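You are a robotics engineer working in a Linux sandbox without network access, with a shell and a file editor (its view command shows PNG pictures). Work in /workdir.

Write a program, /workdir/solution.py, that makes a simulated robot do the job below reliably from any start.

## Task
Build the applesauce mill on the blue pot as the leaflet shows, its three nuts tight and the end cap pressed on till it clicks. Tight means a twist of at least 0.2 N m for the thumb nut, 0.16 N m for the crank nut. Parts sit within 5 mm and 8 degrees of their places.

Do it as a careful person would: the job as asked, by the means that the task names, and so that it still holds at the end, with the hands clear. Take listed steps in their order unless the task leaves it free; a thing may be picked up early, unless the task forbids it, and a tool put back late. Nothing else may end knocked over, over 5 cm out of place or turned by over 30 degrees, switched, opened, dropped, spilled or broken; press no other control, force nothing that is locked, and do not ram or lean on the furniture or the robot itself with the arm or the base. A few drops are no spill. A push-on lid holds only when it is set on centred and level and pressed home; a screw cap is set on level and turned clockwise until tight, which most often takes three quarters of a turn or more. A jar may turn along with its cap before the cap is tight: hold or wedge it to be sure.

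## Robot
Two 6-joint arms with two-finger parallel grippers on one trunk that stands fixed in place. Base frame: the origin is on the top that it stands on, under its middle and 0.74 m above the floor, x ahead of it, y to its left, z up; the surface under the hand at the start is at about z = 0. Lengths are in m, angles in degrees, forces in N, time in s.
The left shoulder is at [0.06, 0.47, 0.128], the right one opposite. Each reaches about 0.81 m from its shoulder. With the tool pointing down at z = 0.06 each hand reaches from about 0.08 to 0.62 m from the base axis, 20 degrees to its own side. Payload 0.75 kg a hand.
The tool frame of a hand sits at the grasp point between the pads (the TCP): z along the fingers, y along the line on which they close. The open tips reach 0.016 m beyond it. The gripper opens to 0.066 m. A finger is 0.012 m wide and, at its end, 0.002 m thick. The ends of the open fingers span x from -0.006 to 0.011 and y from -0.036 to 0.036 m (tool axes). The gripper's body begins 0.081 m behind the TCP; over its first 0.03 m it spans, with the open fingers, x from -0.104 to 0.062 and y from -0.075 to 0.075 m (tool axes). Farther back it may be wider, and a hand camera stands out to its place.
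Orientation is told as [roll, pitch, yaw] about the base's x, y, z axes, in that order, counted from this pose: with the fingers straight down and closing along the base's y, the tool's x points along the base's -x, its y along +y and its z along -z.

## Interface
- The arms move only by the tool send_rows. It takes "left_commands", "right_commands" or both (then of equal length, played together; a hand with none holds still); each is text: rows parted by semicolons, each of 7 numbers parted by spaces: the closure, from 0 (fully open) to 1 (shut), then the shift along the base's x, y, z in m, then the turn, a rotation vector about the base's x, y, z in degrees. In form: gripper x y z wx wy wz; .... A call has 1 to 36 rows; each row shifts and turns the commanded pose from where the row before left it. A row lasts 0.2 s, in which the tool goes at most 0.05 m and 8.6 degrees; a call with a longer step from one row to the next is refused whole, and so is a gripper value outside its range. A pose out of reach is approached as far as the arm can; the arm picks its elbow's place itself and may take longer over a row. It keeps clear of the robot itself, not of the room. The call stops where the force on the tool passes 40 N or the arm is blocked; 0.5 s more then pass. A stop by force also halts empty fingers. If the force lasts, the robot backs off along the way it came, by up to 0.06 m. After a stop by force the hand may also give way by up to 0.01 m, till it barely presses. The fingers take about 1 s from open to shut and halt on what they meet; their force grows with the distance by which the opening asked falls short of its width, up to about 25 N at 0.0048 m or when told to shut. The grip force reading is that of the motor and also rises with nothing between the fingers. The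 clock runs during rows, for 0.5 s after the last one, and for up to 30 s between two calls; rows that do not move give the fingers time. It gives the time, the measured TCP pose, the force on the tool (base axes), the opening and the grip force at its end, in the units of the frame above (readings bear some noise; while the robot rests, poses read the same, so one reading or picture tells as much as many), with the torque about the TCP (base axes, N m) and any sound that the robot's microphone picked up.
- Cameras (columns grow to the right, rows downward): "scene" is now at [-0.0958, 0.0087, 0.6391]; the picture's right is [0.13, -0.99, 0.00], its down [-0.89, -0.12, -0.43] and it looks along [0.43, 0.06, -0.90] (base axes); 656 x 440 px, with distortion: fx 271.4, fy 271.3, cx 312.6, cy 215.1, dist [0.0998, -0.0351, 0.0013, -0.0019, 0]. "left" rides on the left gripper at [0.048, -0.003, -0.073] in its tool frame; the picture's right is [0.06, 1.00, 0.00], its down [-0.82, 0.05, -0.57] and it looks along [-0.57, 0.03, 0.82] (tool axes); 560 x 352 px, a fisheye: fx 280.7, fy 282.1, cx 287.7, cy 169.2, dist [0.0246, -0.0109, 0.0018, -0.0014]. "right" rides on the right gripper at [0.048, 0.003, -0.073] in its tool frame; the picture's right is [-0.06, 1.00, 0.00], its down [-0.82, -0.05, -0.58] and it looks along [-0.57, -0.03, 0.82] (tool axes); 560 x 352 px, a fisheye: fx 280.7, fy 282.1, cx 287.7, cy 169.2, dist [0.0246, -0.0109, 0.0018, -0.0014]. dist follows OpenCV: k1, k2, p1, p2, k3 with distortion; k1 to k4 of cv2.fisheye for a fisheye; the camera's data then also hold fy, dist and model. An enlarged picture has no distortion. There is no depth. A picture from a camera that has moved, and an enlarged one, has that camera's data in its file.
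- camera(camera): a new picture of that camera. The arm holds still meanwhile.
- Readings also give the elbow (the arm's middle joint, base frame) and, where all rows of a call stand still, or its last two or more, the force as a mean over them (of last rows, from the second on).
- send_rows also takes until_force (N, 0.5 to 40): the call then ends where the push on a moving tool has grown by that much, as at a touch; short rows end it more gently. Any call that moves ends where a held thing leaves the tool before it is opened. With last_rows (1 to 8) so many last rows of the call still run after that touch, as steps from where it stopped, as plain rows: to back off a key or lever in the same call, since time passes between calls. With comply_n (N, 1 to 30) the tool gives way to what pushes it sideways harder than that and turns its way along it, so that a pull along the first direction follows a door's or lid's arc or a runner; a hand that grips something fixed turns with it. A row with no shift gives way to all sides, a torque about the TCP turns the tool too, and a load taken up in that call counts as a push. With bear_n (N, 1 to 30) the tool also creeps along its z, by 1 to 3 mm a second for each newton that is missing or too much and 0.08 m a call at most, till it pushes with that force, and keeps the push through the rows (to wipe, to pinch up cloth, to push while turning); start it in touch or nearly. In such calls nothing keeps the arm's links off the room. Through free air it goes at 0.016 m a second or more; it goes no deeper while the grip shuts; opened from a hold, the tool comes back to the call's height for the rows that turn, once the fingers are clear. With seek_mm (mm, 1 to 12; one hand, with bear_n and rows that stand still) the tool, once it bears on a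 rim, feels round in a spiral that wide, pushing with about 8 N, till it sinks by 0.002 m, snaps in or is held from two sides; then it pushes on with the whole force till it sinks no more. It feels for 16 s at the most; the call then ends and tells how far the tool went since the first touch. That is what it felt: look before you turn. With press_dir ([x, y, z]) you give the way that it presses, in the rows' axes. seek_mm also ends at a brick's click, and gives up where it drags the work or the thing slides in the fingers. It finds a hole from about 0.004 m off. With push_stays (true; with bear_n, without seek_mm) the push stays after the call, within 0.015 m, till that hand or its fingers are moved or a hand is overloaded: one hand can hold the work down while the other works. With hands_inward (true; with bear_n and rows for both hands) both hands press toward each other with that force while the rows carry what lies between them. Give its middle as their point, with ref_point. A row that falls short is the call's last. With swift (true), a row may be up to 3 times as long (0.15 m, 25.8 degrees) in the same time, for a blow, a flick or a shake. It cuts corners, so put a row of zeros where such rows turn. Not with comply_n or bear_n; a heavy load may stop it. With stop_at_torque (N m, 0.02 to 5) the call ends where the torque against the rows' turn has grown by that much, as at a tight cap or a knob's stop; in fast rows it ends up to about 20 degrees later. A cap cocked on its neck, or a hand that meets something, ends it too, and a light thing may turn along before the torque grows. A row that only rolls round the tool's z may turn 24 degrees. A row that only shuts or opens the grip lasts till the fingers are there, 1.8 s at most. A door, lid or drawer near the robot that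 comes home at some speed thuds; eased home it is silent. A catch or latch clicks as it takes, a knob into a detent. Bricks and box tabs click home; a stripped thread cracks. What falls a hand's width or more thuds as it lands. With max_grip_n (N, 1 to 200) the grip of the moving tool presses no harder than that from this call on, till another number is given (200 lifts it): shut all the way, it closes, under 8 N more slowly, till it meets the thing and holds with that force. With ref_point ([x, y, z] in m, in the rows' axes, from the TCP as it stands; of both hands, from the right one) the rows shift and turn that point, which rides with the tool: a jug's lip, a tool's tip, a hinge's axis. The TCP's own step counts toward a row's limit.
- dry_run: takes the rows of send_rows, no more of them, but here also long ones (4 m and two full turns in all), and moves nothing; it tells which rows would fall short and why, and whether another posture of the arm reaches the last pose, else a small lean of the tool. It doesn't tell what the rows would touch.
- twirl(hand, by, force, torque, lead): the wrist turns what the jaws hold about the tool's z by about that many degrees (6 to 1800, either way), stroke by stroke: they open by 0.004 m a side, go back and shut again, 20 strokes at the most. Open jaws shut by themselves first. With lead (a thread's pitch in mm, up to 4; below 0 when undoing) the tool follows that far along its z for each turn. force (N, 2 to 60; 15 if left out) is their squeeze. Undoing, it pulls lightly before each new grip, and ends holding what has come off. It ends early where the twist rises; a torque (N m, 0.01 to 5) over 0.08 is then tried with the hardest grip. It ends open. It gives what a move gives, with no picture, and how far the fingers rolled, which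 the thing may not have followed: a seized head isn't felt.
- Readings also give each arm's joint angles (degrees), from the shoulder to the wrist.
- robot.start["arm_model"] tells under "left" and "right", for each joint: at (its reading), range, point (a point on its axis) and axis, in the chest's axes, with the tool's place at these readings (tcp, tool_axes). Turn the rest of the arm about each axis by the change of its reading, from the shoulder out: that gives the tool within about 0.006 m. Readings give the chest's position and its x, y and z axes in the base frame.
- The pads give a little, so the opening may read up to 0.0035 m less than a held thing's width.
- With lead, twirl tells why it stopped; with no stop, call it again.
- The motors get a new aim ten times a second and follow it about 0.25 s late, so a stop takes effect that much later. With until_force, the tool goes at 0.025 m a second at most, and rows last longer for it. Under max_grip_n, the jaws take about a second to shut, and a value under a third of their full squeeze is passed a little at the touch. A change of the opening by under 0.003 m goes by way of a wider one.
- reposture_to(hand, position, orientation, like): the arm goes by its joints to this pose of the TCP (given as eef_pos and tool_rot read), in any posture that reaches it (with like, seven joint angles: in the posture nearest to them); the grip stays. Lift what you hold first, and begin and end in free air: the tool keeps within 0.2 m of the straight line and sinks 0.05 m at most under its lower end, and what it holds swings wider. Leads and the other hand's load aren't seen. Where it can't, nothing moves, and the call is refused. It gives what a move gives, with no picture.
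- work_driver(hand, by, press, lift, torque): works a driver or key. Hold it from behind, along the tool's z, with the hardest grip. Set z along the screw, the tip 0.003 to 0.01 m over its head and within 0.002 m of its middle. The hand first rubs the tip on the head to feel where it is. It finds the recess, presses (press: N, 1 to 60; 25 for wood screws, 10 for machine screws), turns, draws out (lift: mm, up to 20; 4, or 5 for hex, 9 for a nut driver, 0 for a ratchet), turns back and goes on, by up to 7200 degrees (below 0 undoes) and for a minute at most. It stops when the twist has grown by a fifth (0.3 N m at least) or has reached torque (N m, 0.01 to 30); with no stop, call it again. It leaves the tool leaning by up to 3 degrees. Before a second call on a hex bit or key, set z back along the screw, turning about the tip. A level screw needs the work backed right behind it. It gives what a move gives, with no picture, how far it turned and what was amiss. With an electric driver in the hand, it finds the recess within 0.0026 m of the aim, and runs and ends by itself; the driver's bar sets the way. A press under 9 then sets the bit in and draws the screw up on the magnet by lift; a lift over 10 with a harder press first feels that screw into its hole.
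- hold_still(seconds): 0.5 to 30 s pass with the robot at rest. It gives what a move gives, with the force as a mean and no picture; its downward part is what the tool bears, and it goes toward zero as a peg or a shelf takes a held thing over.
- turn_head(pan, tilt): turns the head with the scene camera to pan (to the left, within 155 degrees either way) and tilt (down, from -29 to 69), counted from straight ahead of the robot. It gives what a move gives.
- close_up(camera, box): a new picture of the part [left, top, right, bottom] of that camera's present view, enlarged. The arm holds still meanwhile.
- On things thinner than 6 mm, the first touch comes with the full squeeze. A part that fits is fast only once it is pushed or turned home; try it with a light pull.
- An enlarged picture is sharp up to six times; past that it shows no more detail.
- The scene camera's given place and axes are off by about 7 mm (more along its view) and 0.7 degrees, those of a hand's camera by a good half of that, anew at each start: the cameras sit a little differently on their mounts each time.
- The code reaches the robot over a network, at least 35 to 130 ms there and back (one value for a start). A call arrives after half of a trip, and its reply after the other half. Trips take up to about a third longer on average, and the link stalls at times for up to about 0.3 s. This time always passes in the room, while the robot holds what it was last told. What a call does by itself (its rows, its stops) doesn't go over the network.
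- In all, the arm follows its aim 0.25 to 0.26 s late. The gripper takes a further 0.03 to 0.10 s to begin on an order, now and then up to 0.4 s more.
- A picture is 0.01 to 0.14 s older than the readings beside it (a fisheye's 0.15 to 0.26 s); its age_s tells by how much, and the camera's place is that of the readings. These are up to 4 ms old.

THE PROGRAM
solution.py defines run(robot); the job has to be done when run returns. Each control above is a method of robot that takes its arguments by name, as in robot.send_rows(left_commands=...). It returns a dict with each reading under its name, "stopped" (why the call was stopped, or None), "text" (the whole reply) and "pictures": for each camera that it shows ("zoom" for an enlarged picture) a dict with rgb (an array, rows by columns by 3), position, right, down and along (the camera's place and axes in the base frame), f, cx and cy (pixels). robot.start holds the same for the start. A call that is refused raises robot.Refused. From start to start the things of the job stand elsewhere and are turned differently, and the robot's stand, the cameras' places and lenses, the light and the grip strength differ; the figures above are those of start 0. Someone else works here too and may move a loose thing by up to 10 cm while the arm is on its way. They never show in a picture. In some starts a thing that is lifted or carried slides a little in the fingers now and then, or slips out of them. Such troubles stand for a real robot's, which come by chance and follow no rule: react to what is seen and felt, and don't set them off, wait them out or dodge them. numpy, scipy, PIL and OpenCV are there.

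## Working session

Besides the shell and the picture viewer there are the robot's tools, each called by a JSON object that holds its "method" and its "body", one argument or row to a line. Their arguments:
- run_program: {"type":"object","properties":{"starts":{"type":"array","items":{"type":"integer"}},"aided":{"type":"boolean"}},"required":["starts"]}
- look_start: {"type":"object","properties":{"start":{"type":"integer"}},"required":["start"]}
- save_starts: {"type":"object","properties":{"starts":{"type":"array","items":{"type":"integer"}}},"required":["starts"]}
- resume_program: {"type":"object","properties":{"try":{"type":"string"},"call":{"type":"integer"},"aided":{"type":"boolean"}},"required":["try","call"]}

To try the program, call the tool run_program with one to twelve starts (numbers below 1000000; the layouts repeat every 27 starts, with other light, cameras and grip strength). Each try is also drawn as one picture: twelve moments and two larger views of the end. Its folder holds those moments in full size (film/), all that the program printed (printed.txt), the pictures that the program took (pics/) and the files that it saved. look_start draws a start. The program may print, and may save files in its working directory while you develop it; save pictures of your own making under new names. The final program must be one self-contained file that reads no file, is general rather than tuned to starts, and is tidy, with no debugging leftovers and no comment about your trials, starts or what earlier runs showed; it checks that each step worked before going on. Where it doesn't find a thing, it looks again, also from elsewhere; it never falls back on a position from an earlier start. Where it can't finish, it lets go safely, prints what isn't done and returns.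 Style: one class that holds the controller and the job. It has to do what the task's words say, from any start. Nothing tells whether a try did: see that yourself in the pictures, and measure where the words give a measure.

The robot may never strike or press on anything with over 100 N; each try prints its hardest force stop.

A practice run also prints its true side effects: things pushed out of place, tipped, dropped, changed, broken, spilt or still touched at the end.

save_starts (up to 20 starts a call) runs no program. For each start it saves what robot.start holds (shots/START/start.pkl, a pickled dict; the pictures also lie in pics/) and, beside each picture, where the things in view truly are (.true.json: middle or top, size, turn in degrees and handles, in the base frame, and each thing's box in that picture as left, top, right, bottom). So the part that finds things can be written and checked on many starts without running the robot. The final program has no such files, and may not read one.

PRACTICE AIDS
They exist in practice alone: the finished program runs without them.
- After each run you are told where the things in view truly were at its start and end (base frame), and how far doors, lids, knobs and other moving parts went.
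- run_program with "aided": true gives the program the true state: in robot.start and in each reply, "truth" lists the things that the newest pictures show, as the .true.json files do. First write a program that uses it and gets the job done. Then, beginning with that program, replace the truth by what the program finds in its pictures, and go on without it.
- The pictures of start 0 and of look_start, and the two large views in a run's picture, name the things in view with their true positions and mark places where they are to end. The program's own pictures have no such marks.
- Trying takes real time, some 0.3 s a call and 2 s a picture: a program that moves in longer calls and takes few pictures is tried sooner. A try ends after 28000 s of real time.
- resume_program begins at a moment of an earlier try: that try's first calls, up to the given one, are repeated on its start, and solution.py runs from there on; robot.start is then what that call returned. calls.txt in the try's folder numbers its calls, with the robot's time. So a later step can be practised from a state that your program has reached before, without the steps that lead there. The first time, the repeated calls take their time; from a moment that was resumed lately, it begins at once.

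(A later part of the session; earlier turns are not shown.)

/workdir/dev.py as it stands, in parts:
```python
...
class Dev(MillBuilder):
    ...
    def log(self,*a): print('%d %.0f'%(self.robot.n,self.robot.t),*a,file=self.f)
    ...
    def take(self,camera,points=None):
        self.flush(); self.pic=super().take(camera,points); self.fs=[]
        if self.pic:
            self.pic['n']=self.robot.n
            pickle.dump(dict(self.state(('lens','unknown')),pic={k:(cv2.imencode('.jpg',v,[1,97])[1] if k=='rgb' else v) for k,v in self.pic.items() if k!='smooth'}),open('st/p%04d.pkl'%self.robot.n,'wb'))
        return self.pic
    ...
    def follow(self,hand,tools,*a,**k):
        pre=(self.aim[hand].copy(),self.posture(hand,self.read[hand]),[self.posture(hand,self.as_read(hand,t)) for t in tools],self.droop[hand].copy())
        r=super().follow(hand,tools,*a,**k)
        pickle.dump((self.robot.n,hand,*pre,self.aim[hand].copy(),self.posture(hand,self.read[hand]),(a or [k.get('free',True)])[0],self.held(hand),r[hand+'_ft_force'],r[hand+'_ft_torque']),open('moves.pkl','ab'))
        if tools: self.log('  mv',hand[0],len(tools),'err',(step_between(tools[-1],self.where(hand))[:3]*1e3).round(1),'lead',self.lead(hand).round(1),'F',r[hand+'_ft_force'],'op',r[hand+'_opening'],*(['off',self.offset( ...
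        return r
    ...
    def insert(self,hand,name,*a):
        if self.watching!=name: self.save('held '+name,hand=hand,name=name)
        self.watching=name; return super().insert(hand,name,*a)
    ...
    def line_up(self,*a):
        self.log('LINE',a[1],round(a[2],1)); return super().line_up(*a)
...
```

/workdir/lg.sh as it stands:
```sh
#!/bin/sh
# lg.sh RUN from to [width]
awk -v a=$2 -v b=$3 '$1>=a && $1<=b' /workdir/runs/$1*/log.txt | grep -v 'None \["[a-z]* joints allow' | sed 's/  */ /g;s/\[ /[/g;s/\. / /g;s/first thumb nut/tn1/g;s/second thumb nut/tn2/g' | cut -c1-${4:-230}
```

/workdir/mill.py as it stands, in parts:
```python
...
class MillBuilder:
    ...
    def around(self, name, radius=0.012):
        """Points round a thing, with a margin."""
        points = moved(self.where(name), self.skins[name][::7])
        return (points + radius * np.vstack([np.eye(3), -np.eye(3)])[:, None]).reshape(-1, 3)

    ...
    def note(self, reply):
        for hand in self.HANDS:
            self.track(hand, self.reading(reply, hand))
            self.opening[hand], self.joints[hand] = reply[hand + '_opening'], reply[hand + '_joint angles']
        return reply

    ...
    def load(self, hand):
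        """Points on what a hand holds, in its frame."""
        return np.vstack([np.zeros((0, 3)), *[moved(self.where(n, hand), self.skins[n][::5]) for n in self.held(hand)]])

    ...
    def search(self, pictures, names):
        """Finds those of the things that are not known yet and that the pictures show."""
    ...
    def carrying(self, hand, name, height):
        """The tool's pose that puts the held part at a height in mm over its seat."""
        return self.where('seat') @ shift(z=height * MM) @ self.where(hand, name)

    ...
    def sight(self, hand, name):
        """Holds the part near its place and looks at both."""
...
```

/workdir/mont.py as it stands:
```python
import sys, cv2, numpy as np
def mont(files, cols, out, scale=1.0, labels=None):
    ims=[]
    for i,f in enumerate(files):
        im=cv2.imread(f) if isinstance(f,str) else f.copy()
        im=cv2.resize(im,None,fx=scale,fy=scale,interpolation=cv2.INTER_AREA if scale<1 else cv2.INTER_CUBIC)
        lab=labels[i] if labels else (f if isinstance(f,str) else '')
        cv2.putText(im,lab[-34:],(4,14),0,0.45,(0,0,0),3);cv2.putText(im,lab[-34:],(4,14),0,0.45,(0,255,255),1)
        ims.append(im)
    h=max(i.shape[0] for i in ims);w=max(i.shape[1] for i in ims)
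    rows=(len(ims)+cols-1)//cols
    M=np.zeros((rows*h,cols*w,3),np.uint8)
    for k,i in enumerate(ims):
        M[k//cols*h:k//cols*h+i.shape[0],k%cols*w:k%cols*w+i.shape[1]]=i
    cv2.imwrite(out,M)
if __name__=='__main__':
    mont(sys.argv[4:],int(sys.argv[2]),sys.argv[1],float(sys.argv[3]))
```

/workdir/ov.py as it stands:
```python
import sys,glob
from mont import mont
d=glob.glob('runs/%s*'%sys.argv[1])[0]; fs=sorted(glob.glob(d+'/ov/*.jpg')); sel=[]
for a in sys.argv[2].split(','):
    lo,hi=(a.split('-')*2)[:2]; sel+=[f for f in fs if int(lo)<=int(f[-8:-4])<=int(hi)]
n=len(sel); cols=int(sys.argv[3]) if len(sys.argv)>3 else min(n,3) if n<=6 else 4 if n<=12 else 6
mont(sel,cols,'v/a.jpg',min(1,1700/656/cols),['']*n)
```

```bash
cd /workdir && ./lg.sh 025_start128 1070 1210 190 | grep -vE "^[0-9]+ [0-9]+ off| mv |TRUE (pot|collar|bowl|sieve|spring|washer|tn1)" | cut -c1-190 | head -90; python3 ov.py 025_start128 1192-1210
```

```text
1070 1465 roll 0 to -21 T 0.22 lead [-0.1 0.6 -0.5 0.2 0.4 0.9] 0.0248
1071 1466 roll 0 to -21 T 0.24 lead [-0.1 0.6 -0.5 0.2 0.4 0.9] 0.0248
1072 1467 roll 0 to -21 T 0.23 lead [-0.1 0.6 -0.5 0.2 0.4 0.9] 0.0248
1073 1468 roll 2 to -19 T 0.36 lead [-0.1 0.6 -0.4 0.4 0.4 1.2] 0.0248
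1074 1468 roll 0 to -19 T 0.29 lead [-0.1 0.6 -0.4 0.4 0.4 1 ] 0.0248
1075 1469 roll 0 to -19 T 0.28 lead [-0.1 0.6 -0.4 0.4 0.4 0.9] 0.0248
1076 1470 roll 0 to -19 T 0.26 lead [-0.1 0.6 -0.4 0.4 0.4 0.9] 0.0248
1079 1473 PIC 1079 left bowl q0.77 s2.1 n134; collar! q0.17 s4.2 n59; bar! q0.34 s3.4 n325; paddle! q0.45 s6.6 n64; crank! q0.42 s5.8 n205; bush q0.74 s0.7 n76; crank nut q0.50 s2.3 n201
1079 1473 DONE tight crank nut
1079 1473 TRUE spindle [0.374, 0.072, 0.139] yaw 86.0 tilt 2 [0.084, 0.194] | est [378.9 73.9 84 ] yaw -172.9 tilt 1.7
1079 1473 TRUE paddle [0.375, 0.072, 0.102] yaw 173.0 tilt 0 [0.082, 0.122] | est [379 74.3 81.8] yaw 1.1 tilt 1.7
1079 1473 TRUE bar [0.374, 0.073, 0.158] yaw -89.0 tilt 0 [0.153, 0.163] | est [377.8 73.8 153.7] yaw 92.8 tilt 0.5
1079 1473 TRUE bush [0.373, 0.072, 0.163] yaw -100.0 tilt 2 [0.154, 0.173] | est [377.4 72.9 154.8] yaw -137.1 tilt 1.7
1079 1473 TRUE crank [0.341, 0.072, 0.196] yaw -179.0 tilt 3 [0.169, 0.223] | est [376.3 72.6 173.2] yaw -173.9 tilt 3.0
1079 1473 TRUE crank nut [0.372, 0.072, 0.19] yaw -86.0 tilt 2 [0.182, 0.198] | est [375.7 72.7 183.4] yaw 127.5 tilt 1.8
1081 1477 SAVE revolve crank wall 1832
1081 1477 REVOLVE crank -174 93
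1084 1488 roll -38 to -58 T -0.05 lead [-0.1 0.6 -0.3 0 0.2 -0.4] 0.0418
1085 1488 PIC 1085 left bowl q0.86 s1.0 n200; collar! q0.20 s1.7 n57; bar q0.82 s2.6 n313; paddle q0.60 s5.5 n51; crank! q0.74 s6.4 n130; bush! q0.29 s0.5 n54; crank nut q0.57 s1.9 n179
1090 1493 PIC 1090 left bowl q0.80 s0.5 n119; collar! q0.27 s2.0 n67; bar q0.68 s1.5 n239; paddle q0.72 s1.8 n61; crank q0.94 s1.5 n142; bush q0.62 s1.1 n80; crank nut q0.57 s0.9 n211
1094 1502 roll 93 to 36 T 0.04 lead [-0.1 0.1 -0.3 -0.2 0.2 0.6] 0.0267
1097 1504 PIC 1097 left bowl q0.90 s0.6 n282; collar! q0.24 s3.1 n40; bar q0.89 s1.7 n247; paddle q0.87 s3.8 n73; bush! q0.34 s2.8 n48; crank nut q0.54 s5.2 n157; tn2 q0.81 s1.1 n62; crank q
1098 1506 roll 5 to 41 T 0.01 lead [-0.1 0.8 -0.6 -0.1 0.3 0.3] 0.0418
1099 1506 PIC 1099 left bowl q0.96 s0.8 n217; collar! q0.29 s2.8 n35; bar q0.87 s2.1 n252; paddle q0.89 s1.2 n86; crank q0.70 s1.6 n183; bush q0.48 s0.6 n62; tn2 q0.73 s1.0 n50; crank nut q0
1104 1511 PIC 1104 left bowl q0.89 s0.9 n101; collar! q0.32 s3.3 n39; bar q0.85 s0.8 n269; paddle q0.83 s3.3 n93; crank q0.85 s1.8 n103; bush q0.56 s2.2 n85; tn2 q0.70 s1.3 n56; crank nut q0
1107 1514 roll -5 to 36 T -0.04 lead [0 0.1 -0.2 -0.1 0.2 -0.5] 0.0267
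1110 1517 PIC 1110 left bowl q0.93 s0.6 n342; collar! q0.27 s4.6 n39; bar q0.89 s3.5 n247; paddle q0.87 s3.2 n75; bush q0.46 s2.5 n44; crank nut! q0.45 s6.6 n141; tn2 q0.75 s2.7 n50; crank* 
1110 1517 SAVE before grip wall 1888
1110 1517 PICK grip right tilt 0
1113 1532 PIC 1113 right cap q0.85 s1.7 n128; grip q0.81 s1.5 n254
1115 1535 PIC 1115 right grip q0.67 s1.2 n601
1122 1543 PIC 1122 right grip q0.71 s0.8 n533
1122 1543 HELD grip [0.12 -0.01 0.3 -0.01 -0.54 0.18] 0.0257
1124 1548 PIC 1124 right grip q0.67 s0.7 n546
1128 1554 PICK grip left tilt 0
1131 1569 PIC 1131 left grip q0.72 s0.9 n288
1133 1571 PIC 1133 left grip q0.75 s0.4 n648
1140 1579 PIC 1140 left grip q0.67 s0.8 n577
1140 1579 HELD grip [-0.76 0.13 -0.55 -0 -0.39 -0.02] 0.0257
1140 1579 SAVE held grip wall 1933
1142 1583 PIC 1142 left bowl q0.92 s1.0 n138; collar q0.65 s5.8 n22; bar q0.78 s1.5 n129; paddle q0.71 s2.5 n29; crank q0.75 s3.3 n106; crank nut q0.53 s4.1 n35; tn1 q0.89 s4.7 n49; grip q0.
1144 1585 PIC 1144 scene bowl q0.89 s0.8 n122; bar q0.91 s0.6 n21; crank q0.73 s5.2 n150; crank nut q0.60 s5.8 n110; tn1 q0.69 s4.8 n52; grip q0.63 s1.6 n102
1145 1585 PIC 1145 left pot! q0.35 s5.8 n56; bowl q0.92 s0.7 n257; collar! q0.38 s0.7 n22; bar q0.77 s1.4 n237; paddle q0.81 s1.0 n54; crank q0.67 s1.1 n180; bush! q0.34 s1.4 n31; crank nut 
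1145 1585 LINE grip 41
1157 1599 PIC 1157 left pot! q0.27 s2.8 n105; bowl q0.89 s0.9 n216; collar! q0.27 s5.4 n63; bar q0.85 s1.8 n180; paddle q0.85 s1.1 n71; crank! q0.34 s1.8 n84; tn1 q0.56 s1.8 n151; grip q0.59
1160 1603 PIC 1160 left pot! q0.31 s3.3 n129; bowl q0.85 s0.6 n222; collar! q0.22 s2.8 n54; bar q0.87 s1.3 n335; paddle q0.88 s2.9 n102; crank q0.74 s2.9 n183; bush q0.69 s0.7 n55; tn1 q0.48
1162 1608 PIC 1162 scene bowl q0.86 s0.7 n238; collar! q0.24 s3.0 n28; bar q0.83 s1.7 n243; paddle q0.69 s3.0 n153; crank q0.79 s2.2 n175; bush q0.91 s1.8 n85; crank nut q0.62 s3.1 n118; tn1
1162 1608 TRUE spindle [0.373, 0.073, 0.139] yaw -3.0 tilt 2 [0.084, 0.194] | est [376.5 71.8 83.9] yaw 93.7 tilt 1.0
1162 1608 TRUE paddle [0.373, 0.072, 0.102] yaw 86.0 tilt 0 [0.082, 0.122] | est [376.5 71.8 81.9] yaw -91.9 tilt 1.0
1162 1608 TRUE bar [0.374, 0.073, 0.158] yaw -89.0 tilt 0 [0.153, 0.163] | est [377.1 72.4 153.9] yaw 91.3 tilt 0.3
1162 1608 TRUE bush [0.373, 0.073, 0.163] yaw -100.0 tilt 2 [0.154, 0.173] | est [375.9 72.9 154.3] yaw 129.6 tilt 1.0
1162 1608 TRUE crank [0.372, 0.106, 0.196] yaw 92.0 tilt 3 [0.168, 0.223] | est [375.7 73.2 173.1] yaw 91.8 tilt 1.0
1162 1608 TRUE grip [0.371, 0.135, 0.194] yaw -99.0 tilt 3 [0.178, 0.211] | est [373.7 133.3 181.2] yaw 18.4 tilt 1.0
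1162 1608 TRUE crank nut [0.373, 0.075, 0.19] yaw -174.0 tilt 2 [0.182, 0.198] | est [375.6 73.4 183.1] yaw 34.2 tilt 1.0
1162 1608 SAVE before cap wall 1968
1162 1608 PICK cap right tilt 0
1164 1616 PIC 1164 right cap q0.79 s1.0 n186
1166 1618 PIC 1166 right cap q0.80 s1.0 n436
1174 1627 PIC 1174 right cap q0.84 s1.0 n279
1174 1627 HELD cap [-0.01 -0.05 -0.3 0.21 -0.12 0.25] 0.017
1176 1633 PIC 1176 right cap q0.86 s0.5 n264
1180 1640 PICK cap left tilt 0
1183 1655 PIC 1183 left cap q0.75 s1.0 n170
1185 1657 PIC 1185 left cap q0.76 s0.6 n424
1192 1665 PIC 1192 left cap q0.70 s0.6 n270
1192 1665 HELD cap [-1.38 0.15 -2.32 0.17 -0.68 -0.02] 0.0167
1192 1665 SAVE held cap wall 2013
1194 1670 PIC 1194 left pot! q0.34 s3.7 n58; bowl q0.93 s1.4 n160; collar q0.47 s2.0 n22; bar q0.73 s1.9 n110; paddle q0.84 s1.7 n27; crank q0.50 s2.4 n60; grip q0.57 s1.6 n84; bush q0.58 s0
1196 1672 PIC 1196 scene bowl q0.87 s0.4 n105; bar q0.73 s0.9 n20; crank q0.67 s2.1 n161; grip q0.78 s2.9 n187; bush q0.90 s4.6 n46; crank nut q0.63 s3.1 n119; tn1 q0.64 s1.9 n84; cap q0.81 
1197 1672 PIC 1197 left bowl q0.86 s1.1 n98; collar! q0.16 s1.2 n26; bar q0.77 s1.4 n205; paddle q0.80 s2.0 n55; crank q0.58 s1.5 n115; grip q0.64 s2.1 n189; bush q0.63 s3.0 n46; crank nut q
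1197 1672 LINE cap 9
1205 1682 PIC 1205 left bowl q0.90 s1.4 n148; collar! q0.41 s6.3 n45; bar q0.87 s1.5 n219; paddle q0.76 s1.8 n73; crank q0.52 s2.8 n95; grip! q0.28 s1.4 n95; tn1 q0.50 s1.5 n157; cap q0.54 s
1208 1685 PIC 1208 left bowl q0.89 s0.6 n203; collar q0.46 s3.6 n31; bar q0.90 s2.8 n309; paddle! q0.77 s6.4 n106; crank! q0.16 s3.7 n199; grip! q0.25 s3.8 n206; bush q0.64 s3.3 n61; crank n
1210 1691 PIC 1210 scene bowl q0.84 s0.9 n166; collar! q0.09 s2.8 n19; bar q0.86 s1.3 n235; paddle q0.73 s1.9 n68; crank! q0.73 s8.4 n118; grip! q0.11 s1.3 n129; bush q0.90 s1.0 n93; crank n
1210 1691 TRUE spindle [0.374, 0.073, 0.139] yaw -3.0 tilt 2 [0.084, 0.194] | est [376.6 70.9 83.8] yaw 94.0 tilt 1.7
1210 1691 TRUE paddle [0.374, 0.072, 0.102] yaw 87.0 tilt 0 [0.082, 0.122] | est [376.6 70.8 81.9] yaw -93.0 tilt 1.7
1210 1691 TRUE bar [0.374, 0.073, 0.158] yaw -89.0 tilt 0 [0.153, 0.163] | est [377.2 72.4 153.9] yaw 91.1 tilt 0.3
1210 1691 TRUE bush [0.373, 0.073, 0.163] yaw -100.0 tilt 2 [0.154, 0.173] | est [376.1 72.9 154.3] yaw 129.9 tilt 1.7
1210 1691 TRUE crank [0.372, 0.106, 0.196] yaw 92.0 tilt 4 [0.168, 0.223] | est [376 73.4 173.1] yaw 91.5 tilt 1.7
1210 1691 TRUE grip [0.371, 0.136, 0.194] yaw -96.0 tilt 4 [0.178, 0.211] | est [374.3 133.6 180.4] yaw 18.1 tilt 1.7
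1210 1691 TRUE crank nut [0.373, 0.075, 0.19] yaw -175.0 tilt 2 [0.182, 0.198] | est [375.9 73.7 182.5] yaw 34.5 tilt 1.7
1210 1691 TRUE cap [0.371, 0.137, 0.219] yaw -58.0 tilt 4 [0.211, 0.228] | est [374.1 134.5 212.4] yaw 44.7 tilt 1.7
1210 1691 SAVE revolve crank wall 2046
1210 1691 REVOLVE crank 92 91
1210 1691 DONE all
```

View /workdir/v/a.jpg

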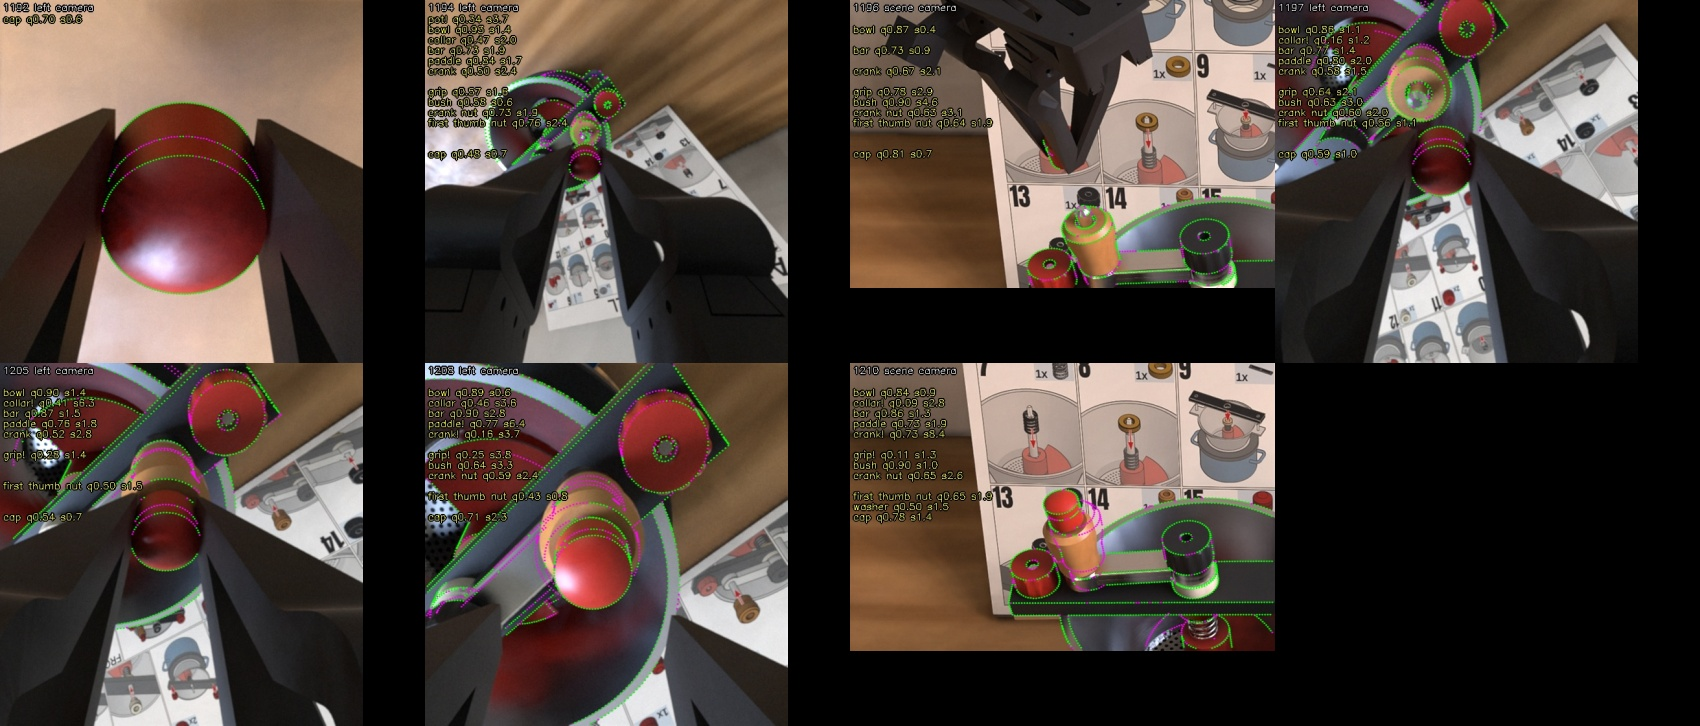

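```bash
cd /workdir && ./lg.sh 025_start128 1197 1208 190 | grep -E " mv | off"; ls runs/025_start128; sed -n 1199,1207p runs/025_start128/calls.txt | cut -c1-200; grep -il -E "click|sound" runs/025_start128/*.txt; python3 -c "
import pickle; s=pickle.load(open('shots/0/start.pkl','rb')); print(list(s.keys()))"; ./lg.sh 025_start127 749 756 230
```

```text
1197 1672 off [9.67 -6.73 33.12 -1.1 -0.07 -0.19]
1198 1674 mv l 3 err [-0.2 1.9 7.8] lead [-0.2 0.3 0.3 0 0.1 -0.1] F [12.0, -12.9, 8.1] op 0.0167 off [1 0.5 26.8 -1.2 0.1 -0.1]
1199 1676 mv l 2 err [-1.7 0.4 8.2] lead [-0.1 0.7 0.4 0.1 0 -0.1] F [0.5, -0.6, 0.3] op 0.0167 off [-1.1 0.6 24.3 -1.2 0.1 -0.3]
1200 1677 mv l 2 err [0.1 1.1 5.3] lead [0.1 0.7 0.4 -0 -0.2 0 ] F [-1.2, 0.0, 2.8] op 0.0167 off [0.8 0.1 19.3 -0.7 -0.1 0.1]
1201 1678 mv l 1 err [-0.2 -0.5 -0 ] lead [0 0.6 0.4 -0.1 -0.1 0.1] F [-0.6, 0.4, 2.6] op 0.0167 off [-0.5 -0.2 12.5 0 0.1 0.2]
1202 1679 mv l 2 err [0.7 0.1 0.8] lead [0.1 -0 0.7 -0.1 -0.4 0.3] F [4.2, -5.5, 6.9] op 0.0167 off [0.6 -0.5 8.2 0 -0.2 0.2]
1203 1680 mv l 2 err [0.7 0.1 -0.8] lead [0.1 -0.9 0.5 -0.2 -0.2 0.3] F [8.3, -10.0, 5.3] op 0.0167 off [0.6 -0.3 2.4 0.1 -0 0.3]
1204 1682 mv l 2 err [1 0.3 3.4] lead [-0.3 -0.7 1.1 -0.2 -0.6 0.2] F [9.2, -8.4, 10.9] op 0.0167 off [0.9 -0.8 0.4 -0.2 -0 0.2]
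1205 1682 off [0.45 2.43 -2.58 -4.18 -0.45 -1.55]
1207 1685 mv l 5 err [-0.5 0.7 -0.7] lead [0.1 0.7 -0.4 -0 0.1 -0.1] F [-11.0, 10.7, -9.3] op 0.0316 off [0.4 2.4 -2.6 -4.2 -0.4 -1.5]
1208 1685 off [0.27 3.88 -1.72 -3.59 0.23 -1.77]
calls.txt
film
film.png
log.txt
map.png
moves.pkl
ov
pics
printed.txt
solution.py
st
1199 1675.6 s send_rows
1200 1676.8 s send_rows
1201 1677.8 s send_rows
1202 1679.0 s send_rows
1203 1680.3 s send_rows
1204 1681.5 s send_rows
1205 1681.6 s close_up
1206 1683.0 s send_rows
1207 1685.3 s send_rows
['stopped', 'text', 'time_s', 'left_eef_pos', 'left_tool_rot', 'left_ft_force', 'left_ft_torque', 'left_opening', 'left_gripper_force', 'left_joint angles', 'left_elbow', 'right_eef_pos', 'right_tool_rot', 'right_ft_force', 'right_ft_torque', 'right_opening', 'right_gripper_force', 'right_joint angles', 'right_elbow', 'chest position', 'chest axes', 'head pan, tilt', 'pictures', 'arm_model']
749 962 PIC 749 left pot q0.63 s2.9 n44; bowl! q0.18 s1.2 n218; collar! q0.18 s2.7 n126; bar! q0.19 s1.0 n222; paddle! q0.40 s2.1 n25; tn2* q0.66 s3.5 n185
749 962 DONE tight tn2
749 962 TRUE pot [0.334, 0.14, 0.04] yaw -92.0 tilt 0 [0.0, 0.08] | est [339.9 148.6 -0 ] yaw -90.1 tilt 0.6
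749 962 TRUE collar [0.335, 0.139, 0.083] yaw -40.0 tilt 0 [0.074, 0.092] | est [338.9 149.7 73.6] yaw 45.2 tilt 0.7
749 962 TRUE bowl [0.336, 0.138, 0.125] yaw -153.0 tilt 0 [0.074, 0.175] | est [338.1 150.5 73.6] yaw 34.6 tilt 0.5
749 962 TRUE sieve [0.337, 0.137, 0.089] yaw 64.0 tilt 0 [0.078, 0.1] | est [339 150.2 77.6] yaw 19.2 tilt 0.5
749 962 TRUE spindle [0.337, 0.137, 0.139] yaw -38.0 tilt 0 [0.084, 0.193] | est [339 150.2 83.6] yaw 61.8 tilt 0.8
749 962 TRUE paddle [0.337, 0.136, 0.102] yaw 142.0 tilt 0 [0.082, 0.122] | est [339 150.2 81.6] yaw 152.2 tilt 0.8
749 962 TRUE spring [0.337, 0.136, 0.134] yaw -37.0 tilt 0 [0.122, 0.145] | est [338.5 149.9 121.6] yaw 110.1 tilt 0.8
749 962 TRUE washer [0.337, 0.137, 0.149] yaw 155.0 tilt 0 [0.145, 0.152] | est [338.3 149.7 144.6] yaw 31.9 tilt 0.8
749 962 TRUE bar [0.336, 0.138, 0.158] yaw -153.0 tilt 0 [0.153, 0.163] | est [337.4 150.2 153.4] yaw 34.5 tilt 0.6
749 962 TRUE tn1 [0.416, 0.179, 0.17] yaw 144.0 tilt 0 [0.163, 0.177] | est [411.4 201.5 164.1] yaw -70.5 tilt 0.5
749 962 TRUE tn1 [0.256, 0.097, 0.17] yaw 161.0 tilt 0 [0.163, 0.177] | est [411.4 201.5 164.1] yaw -70.5 tilt 0.5
749 962 SAVE revolve bar wall 1179
749 962 REVOLVE bar 35 90
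750 969 mv l 22 err [-1 0.3 1.7] lead [0.1 -0.2 0.4 0 -0.2 0 ] F [6.8, -6.8, 4.7] op 0.0483
751 969 PIC 751 left bowl! q0.35 s4.4 n254; paddle! q0.40 s2.9 n44; spindle! q0.26 s2.3 n81; tn2 q0.81 s4.1 n89; bar* q0.87 s3.7 n421
752 970 mv l 3 err [-0.6 1.6 4.4] lead [-0.2 0.7 0.3 0.1 -0.1 -0.1] F [1.6, -0.9, 5.3] op 0.0483
753 972 mv l 1 err [-0 0.7 -2.2] lead [-0.2 0.6 -0.3 0.1 -0.1 -0.1] F [-5.7, 6.0, -1.8] op 0.0483
754 972 mv l 1 err [-0.8 -0.8 -1.1] lead [0.1 0.7 0.1 -0.1 0.1 0.1] F [1.6, -1.4, 4.6] op 0.0483
755 972 PIC 755 left bowl q0.77 s4.3 n151; paddle q0.63 s2.9 n32; spindle! q0.11 s1.2 n75; tn2 q0.81 s5.8 n95; bar! q0.11 s1.9 n437
755 972 MISHAP RuntimeError('the bar is not between the fingers')
755 972 SAVE end wall 1187
```

```bash
cd /workdir && cat > solution.py <<'EOF'
import sys; sys.path.insert(0,'/workdir')
from dev import *
def run(robot):
    m=Dev(robot,'025_start128/st/held_cap.pkl'); hand,n='left','cap'; m.note(robot.start); m.watching=n
    def tr():
        m.take('left camera',m.around(n,0.04))
        m.log([ (t['name'][:7],t['centre'],t['foot_top_z'],t['tilt']) for t in m.robot.truth if t['name'] in('end cap','wooden grip','crank','bridge bar')])
    m.sight(hand,n); m.line_up(hand,n,9)
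    for z in range(8,-30,-3):
        r=m.follow(hand,[m.carrying(hand,n,z)],False,rest=1); tr()
        m.log([l for l in r['text'].split('\n') if not l.startswith(('left_','right_','truth','chest'))],[k for k in r if k not in robot.start])
EOF
```

```text
(no output)
```

{"method": "resume_program", "body": {
  "try": "025_start128",
  "call": 1192,
  "aided": true
}}

```text
start 128: the program ran to its end; ended at 1692 s after 35 calls; force stops 0; side effects: mill grip is still touched; mill cap is still touched; picture: runs/026_start128/film.png
truly, at the start (base frame, m): enamel pot middle [0.377, 0.072, 0.04], turned 92.0 degrees; pot collar middle [0.177, -0.111, 0.009], turned -74.0 degrees; mill bowl middle [0.378, 0.342, 0.051], turned 88.0 degrees; sieve disc middle [0.139, 0.067, 0.011], turned 94.0 degrees; spindle middle [0.584, -0.244, 0.06], turned -96.0 degrees; sweep paddle middle [0.146, -0.318, 0.02], turned -36.0 degrees; spring middle [0.435, -0.404, 0.012], turned -114.0 degrees; thrust washer middle [0.166, 0.197, 0.004], turned 61.0 degrees; bridge bar middle [0.387, -0.193, 0.005], turned -88.0 degrees; bearing bush middle [0.209, 0.37, 0.009], turned 138.0 degrees; crank middle [0.45, -0.106, 0.025], turned -93.0 degrees; wooden grip middle [0.313, -0.382, 0.016], turned -115.0 degrees; thumb nut middle [0.088, 0.234, 0.007], turned 144.0 degrees; thumb nut middle [0.233, 0.192, 0.007], turned -53.0 degrees; crank nut middle [0.46, -0.343, 0.008], turned 142.0 degrees; end cap middle [0.363, -0.367, 0.008], turned -116.0 degrees
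truly, at the end (base frame, m): enamel pot middle [0.377, 0.072, 0.04], turned 92.0 degrees; pot collar middle [0.376, 0.073, 0.083], turned -60.0 degrees; mill bowl middle [0.375, 0.072, 0.125], turned 91.0 degrees; sieve disc middle [0.374, 0.07, 0.09], turned 175.0 degrees; sweep paddle middle [0.374, 0.071, 0.103], turned 85.0 degrees; spring middle [0.374, 0.071, 0.134], turned -8.0 degrees; thrust washer middle [0.374, 0.072, 0.149], turned 104.0 degrees; bridge bar middle [0.374, 0.072, 0.158], turned -89.0 degrees; bearing bush middle [0.374, 0.073, 0.163], turned -101.0 degrees; crank middle [0.374, 0.107, 0.194], turned 87.0 degrees; wooden grip middle [0.376, 0.136, 0.19], turned -101.0 degrees; thumb nut middle [0.373, 0.162, 0.17], turned -159.0 degrees; thumb nut middle [0.376, -0.018, 0.17], turned 22.0 degrees; crank nut middle [0.373, 0.074, 0.191], turned -178.0 degrees; end cap middle [0.375, 0.139, 0.214], turned -71.0 degrees; red pop mould middle [0.228, -0.566, 0.032], turned -86.0 degrees
```

```bash
cd /workdir; ./lg.sh 026 1197 1300 300 | grep -vE "PIC| off \[[^]]*\]$" | head -50;  ./lg.sh 026 1197 1300 300 | grep " mv " | cut -c1-150
```

```text
1197 1672 LINE cap 9
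1203 1679 [('bridge ', [0.374, 0.073, 0.158], [0.153, 0.163], 0), ('crank', [0.372, 0.106, 0.196], [0.168, 0.223], 3), ('wooden ', [0.371, 0.135, 0.194], [0.178, 0.211], 3), ('end cap', [0.371, 0.137, 0.225], [0.217, 0.234], 4)]
1203 1679 ['time_s: 1678.6', "left joints allow a turn about the tool's z of: [170.0, -170.0]", 'head pan, tilt: [-0.1, 57.0]'] ["left joints allow a turn about the tool's z of"]
1205 1680 [('bridge ', [0.374, 0.073, 0.158], [0.153, 0.163], 0), ('crank', [0.372, 0.106, 0.196], [0.168, 0.223], 3), ('wooden ', [0.371, 0.135, 0.194], [0.178, 0.211], 3), ('end cap', [0.371, 0.137, 0.223], [0.214, 0.232], 4)]
1205 1680 ['time_s: 1679.7', "left joints allow a turn about the tool's z of: [170.0, -170.0]", 'head pan, tilt: [-0.1, 57.0]'] ["left joints allow a turn about the tool's z of"]
1207 1681 [('bridge ', [0.374, 0.073, 0.158], [0.153, 0.163], 0), ('crank', [0.372, 0.106, 0.195], [0.167, 0.223], 4), ('wooden ', [0.372, 0.136, 0.193], [0.177, 0.21], 4), ('end cap', [0.372, 0.137, 0.218], [0.21, 0.227], 3)]
1207 1681 ['time_s: 1680.9', "left joints allow a turn about the tool's z of: [170.0, -170.0]", 'head pan, tilt: [-0.1, 57.0]'] ["left joints allow a turn about the tool's z of"]
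1209 1682 [('bridge ', [0.374, 0.073, 0.158], [0.153, 0.163], 0), ('crank', [0.372, 0.106, 0.195], [0.167, 0.223], 5), ('wooden ', [0.372, 0.136, 0.193], [0.176, 0.21], 5), ('end cap', [0.371, 0.137, 0.218], [0.209, 0.227], 4)]
1209 1682 ['time_s: 1682.0', "left joints allow a turn about the tool's z of: [170.0, -170.0]", 'head pan, tilt: [-0.1, 57.0]'] ["left joints allow a turn about the tool's z of"]
1211 1683 [('bridge ', [0.374, 0.073, 0.158], [0.153, 0.163], 0), ('crank', [0.372, 0.106, 0.195], [0.166, 0.223], 5), ('wooden ', [0.372, 0.136, 0.193], [0.176, 0.21], 5), ('end cap', [0.372, 0.137, 0.217], [0.209, 0.226], 4)]
1211 1683 ['time_s: 1683.1', "left joints allow a turn about the tool's z of: [170.0, -170.0]", 'head pan, tilt: [-0.1, 57.0]'] ["left joints allow a turn about the tool's z of"]
1212 1684 TEXT send_rows None ['heard: snap']
1213 1684 [('bridge ', [0.374, 0.073, 0.158], [0.153, 0.163], 0), ('crank', [0.373, 0.106, 0.195], [0.165, 0.224], 6), ('wooden ', [0.373, 0.136, 0.192], [0.175, 0.209], 6), ('end cap', [0.372, 0.138, 0.216], [0.207, 0.225], 4)]
1213 1684 ['time_s: 1684.3', "left joints allow a turn about the tool's z of: [170.0, -170.0]", 'head pan, tilt: [-0.1, 57.0]', 'heard: snap'] ["left joints allow a turn about the tool's z of", 'heard']
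1215 1685 [('bridge ', [0.374, 0.073, 0.158], [0.153, 0.163], 0), ('crank', [0.373, 0.106, 0.194], [0.165, 0.224], 6), ('wooden ', [0.373, 0.136, 0.192], [0.175, 0.209], 6), ('end cap', [0.372, 0.138, 0.216], [0.207, 0.225], 4)]
1215 1685 ['time_s: 1685.4', "left joints allow a turn about the tool's z of: [170.0, -170.0]", 'head pan, tilt: [-0.1, 57.0]'] ["left joints allow a turn about the tool's z of"]
1217 1686 [('bridge ', [0.374, 0.073, 0.158], [0.153, 0.163], 0), ('crank', [0.373, 0.106, 0.194], [0.165, 0.224], 6), ('wooden ', [0.373, 0.136, 0.192], [0.174, 0.209], 6), ('end cap', [0.372, 0.138, 0.215], [0.207, 0.224], 5)]
1217 1686 ['time_s: 1686.5', "left joints allow a turn about the tool's z of: [170.0, -170.0]", 'head pan, tilt: [-0.1, 57.0]'] ["left joints allow a turn about the tool's z of"]
1219 1688 [('bridge ', [0.374, 0.073, 0.158], [0.153, 0.163], 0), ('crank', [0.373, 0.106, 0.194], [0.164, 0.224], 7), ('wooden ', [0.374, 0.136, 0.191], [0.174, 0.209], 7), ('end cap', [0.373, 0.138, 0.215], [0.206, 0.224], 5)]
1219 1688 ['time_s: 1687.7', "left joints allow a turn about the tool's z of: [170.0, -170.0]", 'head pan, tilt: [-0.1, 57.0]'] ["left joints allow a turn about the tool's z of"]
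1221 1689 [('bridge ', [0.374, 0.073, 0.158], [0.153, 0.163], 0), ('crank', [0.373, 0.106, 0.194], [0.164, 0.224], 7), ('wooden ', [0.374, 0.136, 0.191], [0.174, 0.208], 7), ('end cap', [0.373, 0.139, 0.215], [0.206, 0.224], 5)]
1221 1689 ['time_s: 1688.8', "left joints allow a turn about the tool's z of: [170.0, -170.0]", 'head pan, tilt: [-0.1, 57.0]'] ["left joints allow a turn about the tool's z of"]
1223 1690 [('bridge ', [0.374, 0.073, 0.158], [0.153, 0.163], 0), ('crank', [0.373, 0.107, 0.194], [0.164, 0.224], 7), ('wooden ', [0.374, 0.136, 0.191], [0.173, 0.208], 7), ('end cap', [0.373, 0.139, 0.215], [0.205, 0.224], 6)]
1223 1690 ['time_s: 1689.9', "left joints allow a turn about the tool's z of: [170.0, -170.0]", 'head pan, tilt: [-0.1, 57.0]'] ["left joints allow a turn about the tool's z of"]
1225 1691 [('bridge ', [0.374, 0.072, 0.158], [0.153, 0.163], 0), ('crank', [0.374, 0.107, 0.194], [0.163, 0.224], 8), ('wooden ', [0.375, 0.136, 0.19], [0.173, 0.208], 8), ('end cap', [0.374, 0.139, 0.214], [0.205, 0.223], 6)]
1225 1691 ['time_s: 1691.1', "left joints allow a turn about the tool's z of: [170.0, -170.0]", 'head pan, tilt: [-0.1, 57.0]'] ["left joints allow a turn about the tool's z of"]
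1226 1692 TEXT send_rows None ['heard: pop']
1227 1692 [('bridge ', [0.374, 0.072, 0.158], [0.153, 0.163], 0), ('crank', [0.374, 0.107, 0.194], [0.163, 0.225], 9), ('wooden ', [0.376, 0.136, 0.19], [0.172, 0.208], 7), ('end cap', [0.375, 0.139, 0.214], [0.204, 0.223], 7)]
1227 1692 ['time_s: 1692.2', "left joints allow a turn about the tool's z of: [170.0, -170.0]", 'head pan, tilt: [-0.1, 57.0]', 'heard: pop'] ["left joints allow a turn about the tool's z of", 'heard']
1198 1674 mv l 3 err [-0.1 1.2 4.2] lead [-0.2 0.1 -0.1 -0.1 0.1 -0.1] F [11.9, -11.9, 7.5] op 0.0167 off [0.8 0.3 23.2 -0.9 -0.2 -0.2]
1199 1676 mv l 1 err [-2.6 0.9 3.6] lead [-0.1 0.7 -0.1 0.1 0.2 -0.1] F [6.0, -6.5, 5.9] op 0.0167 off [-1.3 2 19.8 -0.4 0.4 -0.2]
1200 1677 mv l 1 err [-1.1 1.3 4.6] lead [-0.1 0.7 -0.4 0.1 -0.2 0 ] F [-5.7, 7.2, -3.3] op 0.0167 off [0.2 1.2 18.7 -0.4 -0.1 0.1]
1201 1678 mv l 1 err [-0.1 -0.1 -0.8] lead [-0 0.7 0.2 -0.1 0.1 0.1] F [1.8, -2.6, 6.2] op 0.0167 off [-0.2 0 11.6 -0 0.1 0.1]
1202 1679 mv l 1 err [0.3 -0.4 -0 ] lead [-0.1 0.5 0.5 0.3 -0.1 0.1] F [2.0, -2.9, 5.8] op 0.0167 off [-0.1 -0.5 7.9 -0 0.2 0.1]
1204 1680 mv l 1 err [0.7 -0.2 0.2] lead [-0.3 0.1 0.6 0.3 -0.2 -0.1] F [3.8, -3.9, 5.1] op 0.0167 off [0.3 -0.7 5.2 -0 0.2 -0.1]
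1206 1681 mv l 1 err [0.9 -0.3 -1.2] lead [-0.2 -0.3 0.4 -0 0.1 -0.2] F [7.9, -6.3, 9.6] op 0.0167 off [0.5 -0.8 0.7 -0 -0.1 -0.1]
1208 1682 mv l 1 err [0.7 0.2 1.5] lead [-0.2 -0.5 0.5 -0.3 -0.1 -0.2] F [8.6, -8.3, 10.7] op 0.0167 off [0.6 -0.5 0.4 -0.2 -0.1 -0.1]
1210 1683 mv l 1 err [0.8 0.9 3.9] lead [-0.3 0.5 0.7 -0.3 -0.3 -0.3] F [1.6, -0.4, 8.7] op 0.0167 off [1.2 -0.4 -0 -0.4 -0.1 -0.1]
1212 1684 mv l 1 err [1 1.6 5.4] lead [-0.4 1.3 0.5 -0.2 -0.1 -0.3] F [-1.3, 3.8, 10.5] op 0.0167 off [1.8 -0.1 -1.6 -0.7 -0.1 0 ]
1214 1685 mv l 1 err [0.9 2 8 ] lead [-0.4 1.3 1 -0.2 -0.6 -0.3] F [5.6, -2.1, 21.3] op 0.0167 off [2 -0 -1.9 -0.7 -0.1 0 ]
1216 1686 mv l 1 err [1 2.4 10.8] lead [-0.4 1.6 1.1 -0.2 -0.7 -0.3] F [4.3, -1.8, 22.7] op 0.0167 off [2.3 -0.1 -2.1 -1 -0.1 0.1]
1218 1688 mv l 1 err [0.9 2.8 13.4] lead [-0.5 1.9 1.1 -0.2 -0.6 -0.3] F [4.6, -1.0, 24.0] op 0.0167 off [2.5 -0 -2.5 -1.4 -0.1 0.1]
1220 1689 mv l 1 err [1 3.2 16.1] lead [-0.5 2.2 1.2 -0.2 -0.7 -0.3] F [5.0, -0.6, 27.6] op 0.0167 off [2.8 -0.1 -2.8 -1.7 -0.1 0.1]
1222 1690 mv l 1 err [1.5 3.7 18.8] lead [-0.6 2.4 1.4 -0.2 -0.8 -0.2] F [4.2, -0.5, 30.1] op 0.0167 off [3.4 -0.3 -3.1 -2 -0.1 0.2]
1224 1691 mv l 1 err [1.8 4.1 21.4] lead [-0.6 2.6 1.5 -0.2 -0.8 -0.3] F [4.6, 0.6, 31.8] op 0.0167 off [3.9 -0.6 -3.5 -2.3 -0.1 0.3]
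1226 1692 mv l 1 err [2.2 3.8 24 ] lead [-0.6 2.8 1.8 -0.2 -1 -0.3] F [4.3, 0.6, 35.2] op 0.0167 off [4 -1.3 -3.9 -2.6 -0.1 0.3]
```

```bash
cd /workdir
python3 - <<'EOF'
import glob,re
for d in sorted(glob.glob('runs/01[389]_*')+glob.glob('runs/025_*')):
    held=None; out=[]
    for l in open(d+'/log.txt'):
        m=re.search(r'HELD (.*?) \[(.*)\]',l)
        if m:
            held=m.group(1); v=[float(x) for x in m.group(2).split()]
            if max(map(abs,v))>2.6: out.append('%s H:%s %s'%(l.split()[0],held,[round(x) for x in v]))
        if 'PICK' in l: held=None
        if held and 'PIC ' in l:
            m=re.search(r'(scene|left|right) .*'+held+r'([*!] q\S+ s\S+)',l)
            if m: out.append('%s %s %s%s'%(l.split()[0],m.group(1)[0],held,m.group(2)))
    print(d[5:],'; '.join(out))
EOF
```

```text
013_start0 47 H:bowl [-2, 5, 2, -3, 0, -2]; 63 l bowl* q0.88 s2.8; 65 s bowl* q0.81 s3.1; 112 r spindle* q0.78 s2.4; 204 H:spring [-2, 0, -2, 0, -5, 0]; 206 r spring* q0.68 s1.2; 248 s spring* q0.84 s2.8; 272 l washer! q0.37 s1.7; 274 s washer! q0.21 s2.4; 303 H:bar [4, 0, -1, 0, 1, 1]; 319 l bar! q0.23 s2.6; 321 s bar! q0.22 s3.1
013_start3 49 H:bowl [-2, 4, 1, -3, 0, -2]; 124 r spindle* q0.75 s2.2
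018_start117 91 r collar* q0.75 s0.5; 102 r collar* q0.76 s0.5; 132 H:bowl [-3, 4, 0, -3, 0, -2]
018_start118 61 s collar* q0.80 s0.8; 73 H:bowl [-2, 4, 1, -3, 0, -2]
018_start119 72 H:bowl [-2, 4, 0, -2, 0, -3]; 206 H:paddle [0, 0, -3, 0, -1, -2]
018_start120 69 H:bowl [-2, -4, -1, 2, 0, 2]; 135 s spindle! q0.41 s1.9; 181 s paddle* q0.71 s1.3
019_start121 59 s collar* q0.92 s0.8; 70 H:bowl [-2, 4, 1, -3, 0, -1]; 74 s bowl* q0.82 s1.8; 101 s bowl* q0.85 s0.7; 141 s sieve* q0.78 s0.6; 200 H:paddle [-1, 0, -4, -1, -1, 0]; 238 H:spring [1, 0, 0, -1, -3, 0]; 277 l spring* q0.75 s1.5; 290 s spring* q0.90 s2.1; 321 s washer* q0.80 s0.5
019_start123 72 H:bowl [-2, 3, 0, -2, 0, -2]; 76 s bowl* q0.78 s2.0
019_start124 48 H:collar [3, 0, -1, 0, 0, 0]; 82 H:bowl [-2, 4, 2, -3, 0, -3]; 135 s sieve* q0.76 s1.5; 241 r spring* q0.59 s0.7; 279 l spring* q0.71 s1.3; 460 l first thumb nut* q0.66 s0.1
019_start125 87 H:bowl [-2, 4, 0, -2, 0, -3]; 108 l bowl* q0.86 s1.7; 110 s bowl* q0.88 s1.0; 143 s sieve* q0.78 s1.3
025_start126 49 H:collar [-1, 0, -4, 0, -1, 0]; 78 H:bowl [-2, 4, 1, -3, 0, -2]; 142 s spindle* q0.58 s1.0; 188 H:paddle [-2, 0, -4, 0, 0, 1]; 263 l spring* q0.72 s1.7; 349 s bar* q0.91 s0.6
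025_start127 44 H:collar [1, 0, -7, 0, 0, 0]; 74 H:bowl [-2, -4, 2, 3, 0, 2]; 110 l sieve* q0.83 s1.0; 126 s sieve* q0.76 s1.1; 136 H:spindle [2, 0, -4, -1, 2, -1]; 140 s spindle! q0.35 s5.0; 190 s paddle* q0.72 s1.3; 265 l spring* q0.73 s0.8; 278 s spring* q0.81 s1.3; 400 s first thumb nut* q0.67 s2.5; 401 l first thumb nut* q0.73 s2.0; 418 l first thumb nut* q0.62 s1.0; 548 l first thumb nut* q0.69 s0.6; 602 l second thumb nut* q0.74 s0.6; 749 l second thumb nut* q0.66 s3.5
025_start128 98 H:bowl [-3, 4, 0, -3, 0, -2]; 102 s bowl* q0.75 s2.4; 139 H:sieve [-2, 0, -3, 0, 0, 0]; 166 s sieve* q0.69 s2.0; 177 H:spindle [-4, -1, -2, 1, -1, 0]; 305 l spring* q0.78 s1.2; 437 H:first thumb nut [-3, 0, -2, 0, 0, 0]; 584 l first thumb nut* q0.61 s1.7; 749 l second thumb nut* q0.60 s2.1; 751 l second thumb nut! q0.74 s7.3; 754 l second thumb nut! q0.73 s6.2; 844 s bush* q0.88 s1.2; 889 s crank* q0.67 s2.6; 956 l crank nut! q0.33 s1.2; 974 l crank nut* q0.55 s1.6; 1110 l crank nut! q0.45 s6.6
025_start129 71 s collar* q0.79 s0.7; 72 l collar* q0.82 s0.7; 93 H:bowl [-2, 4, 3, -3, 0, -1]
```

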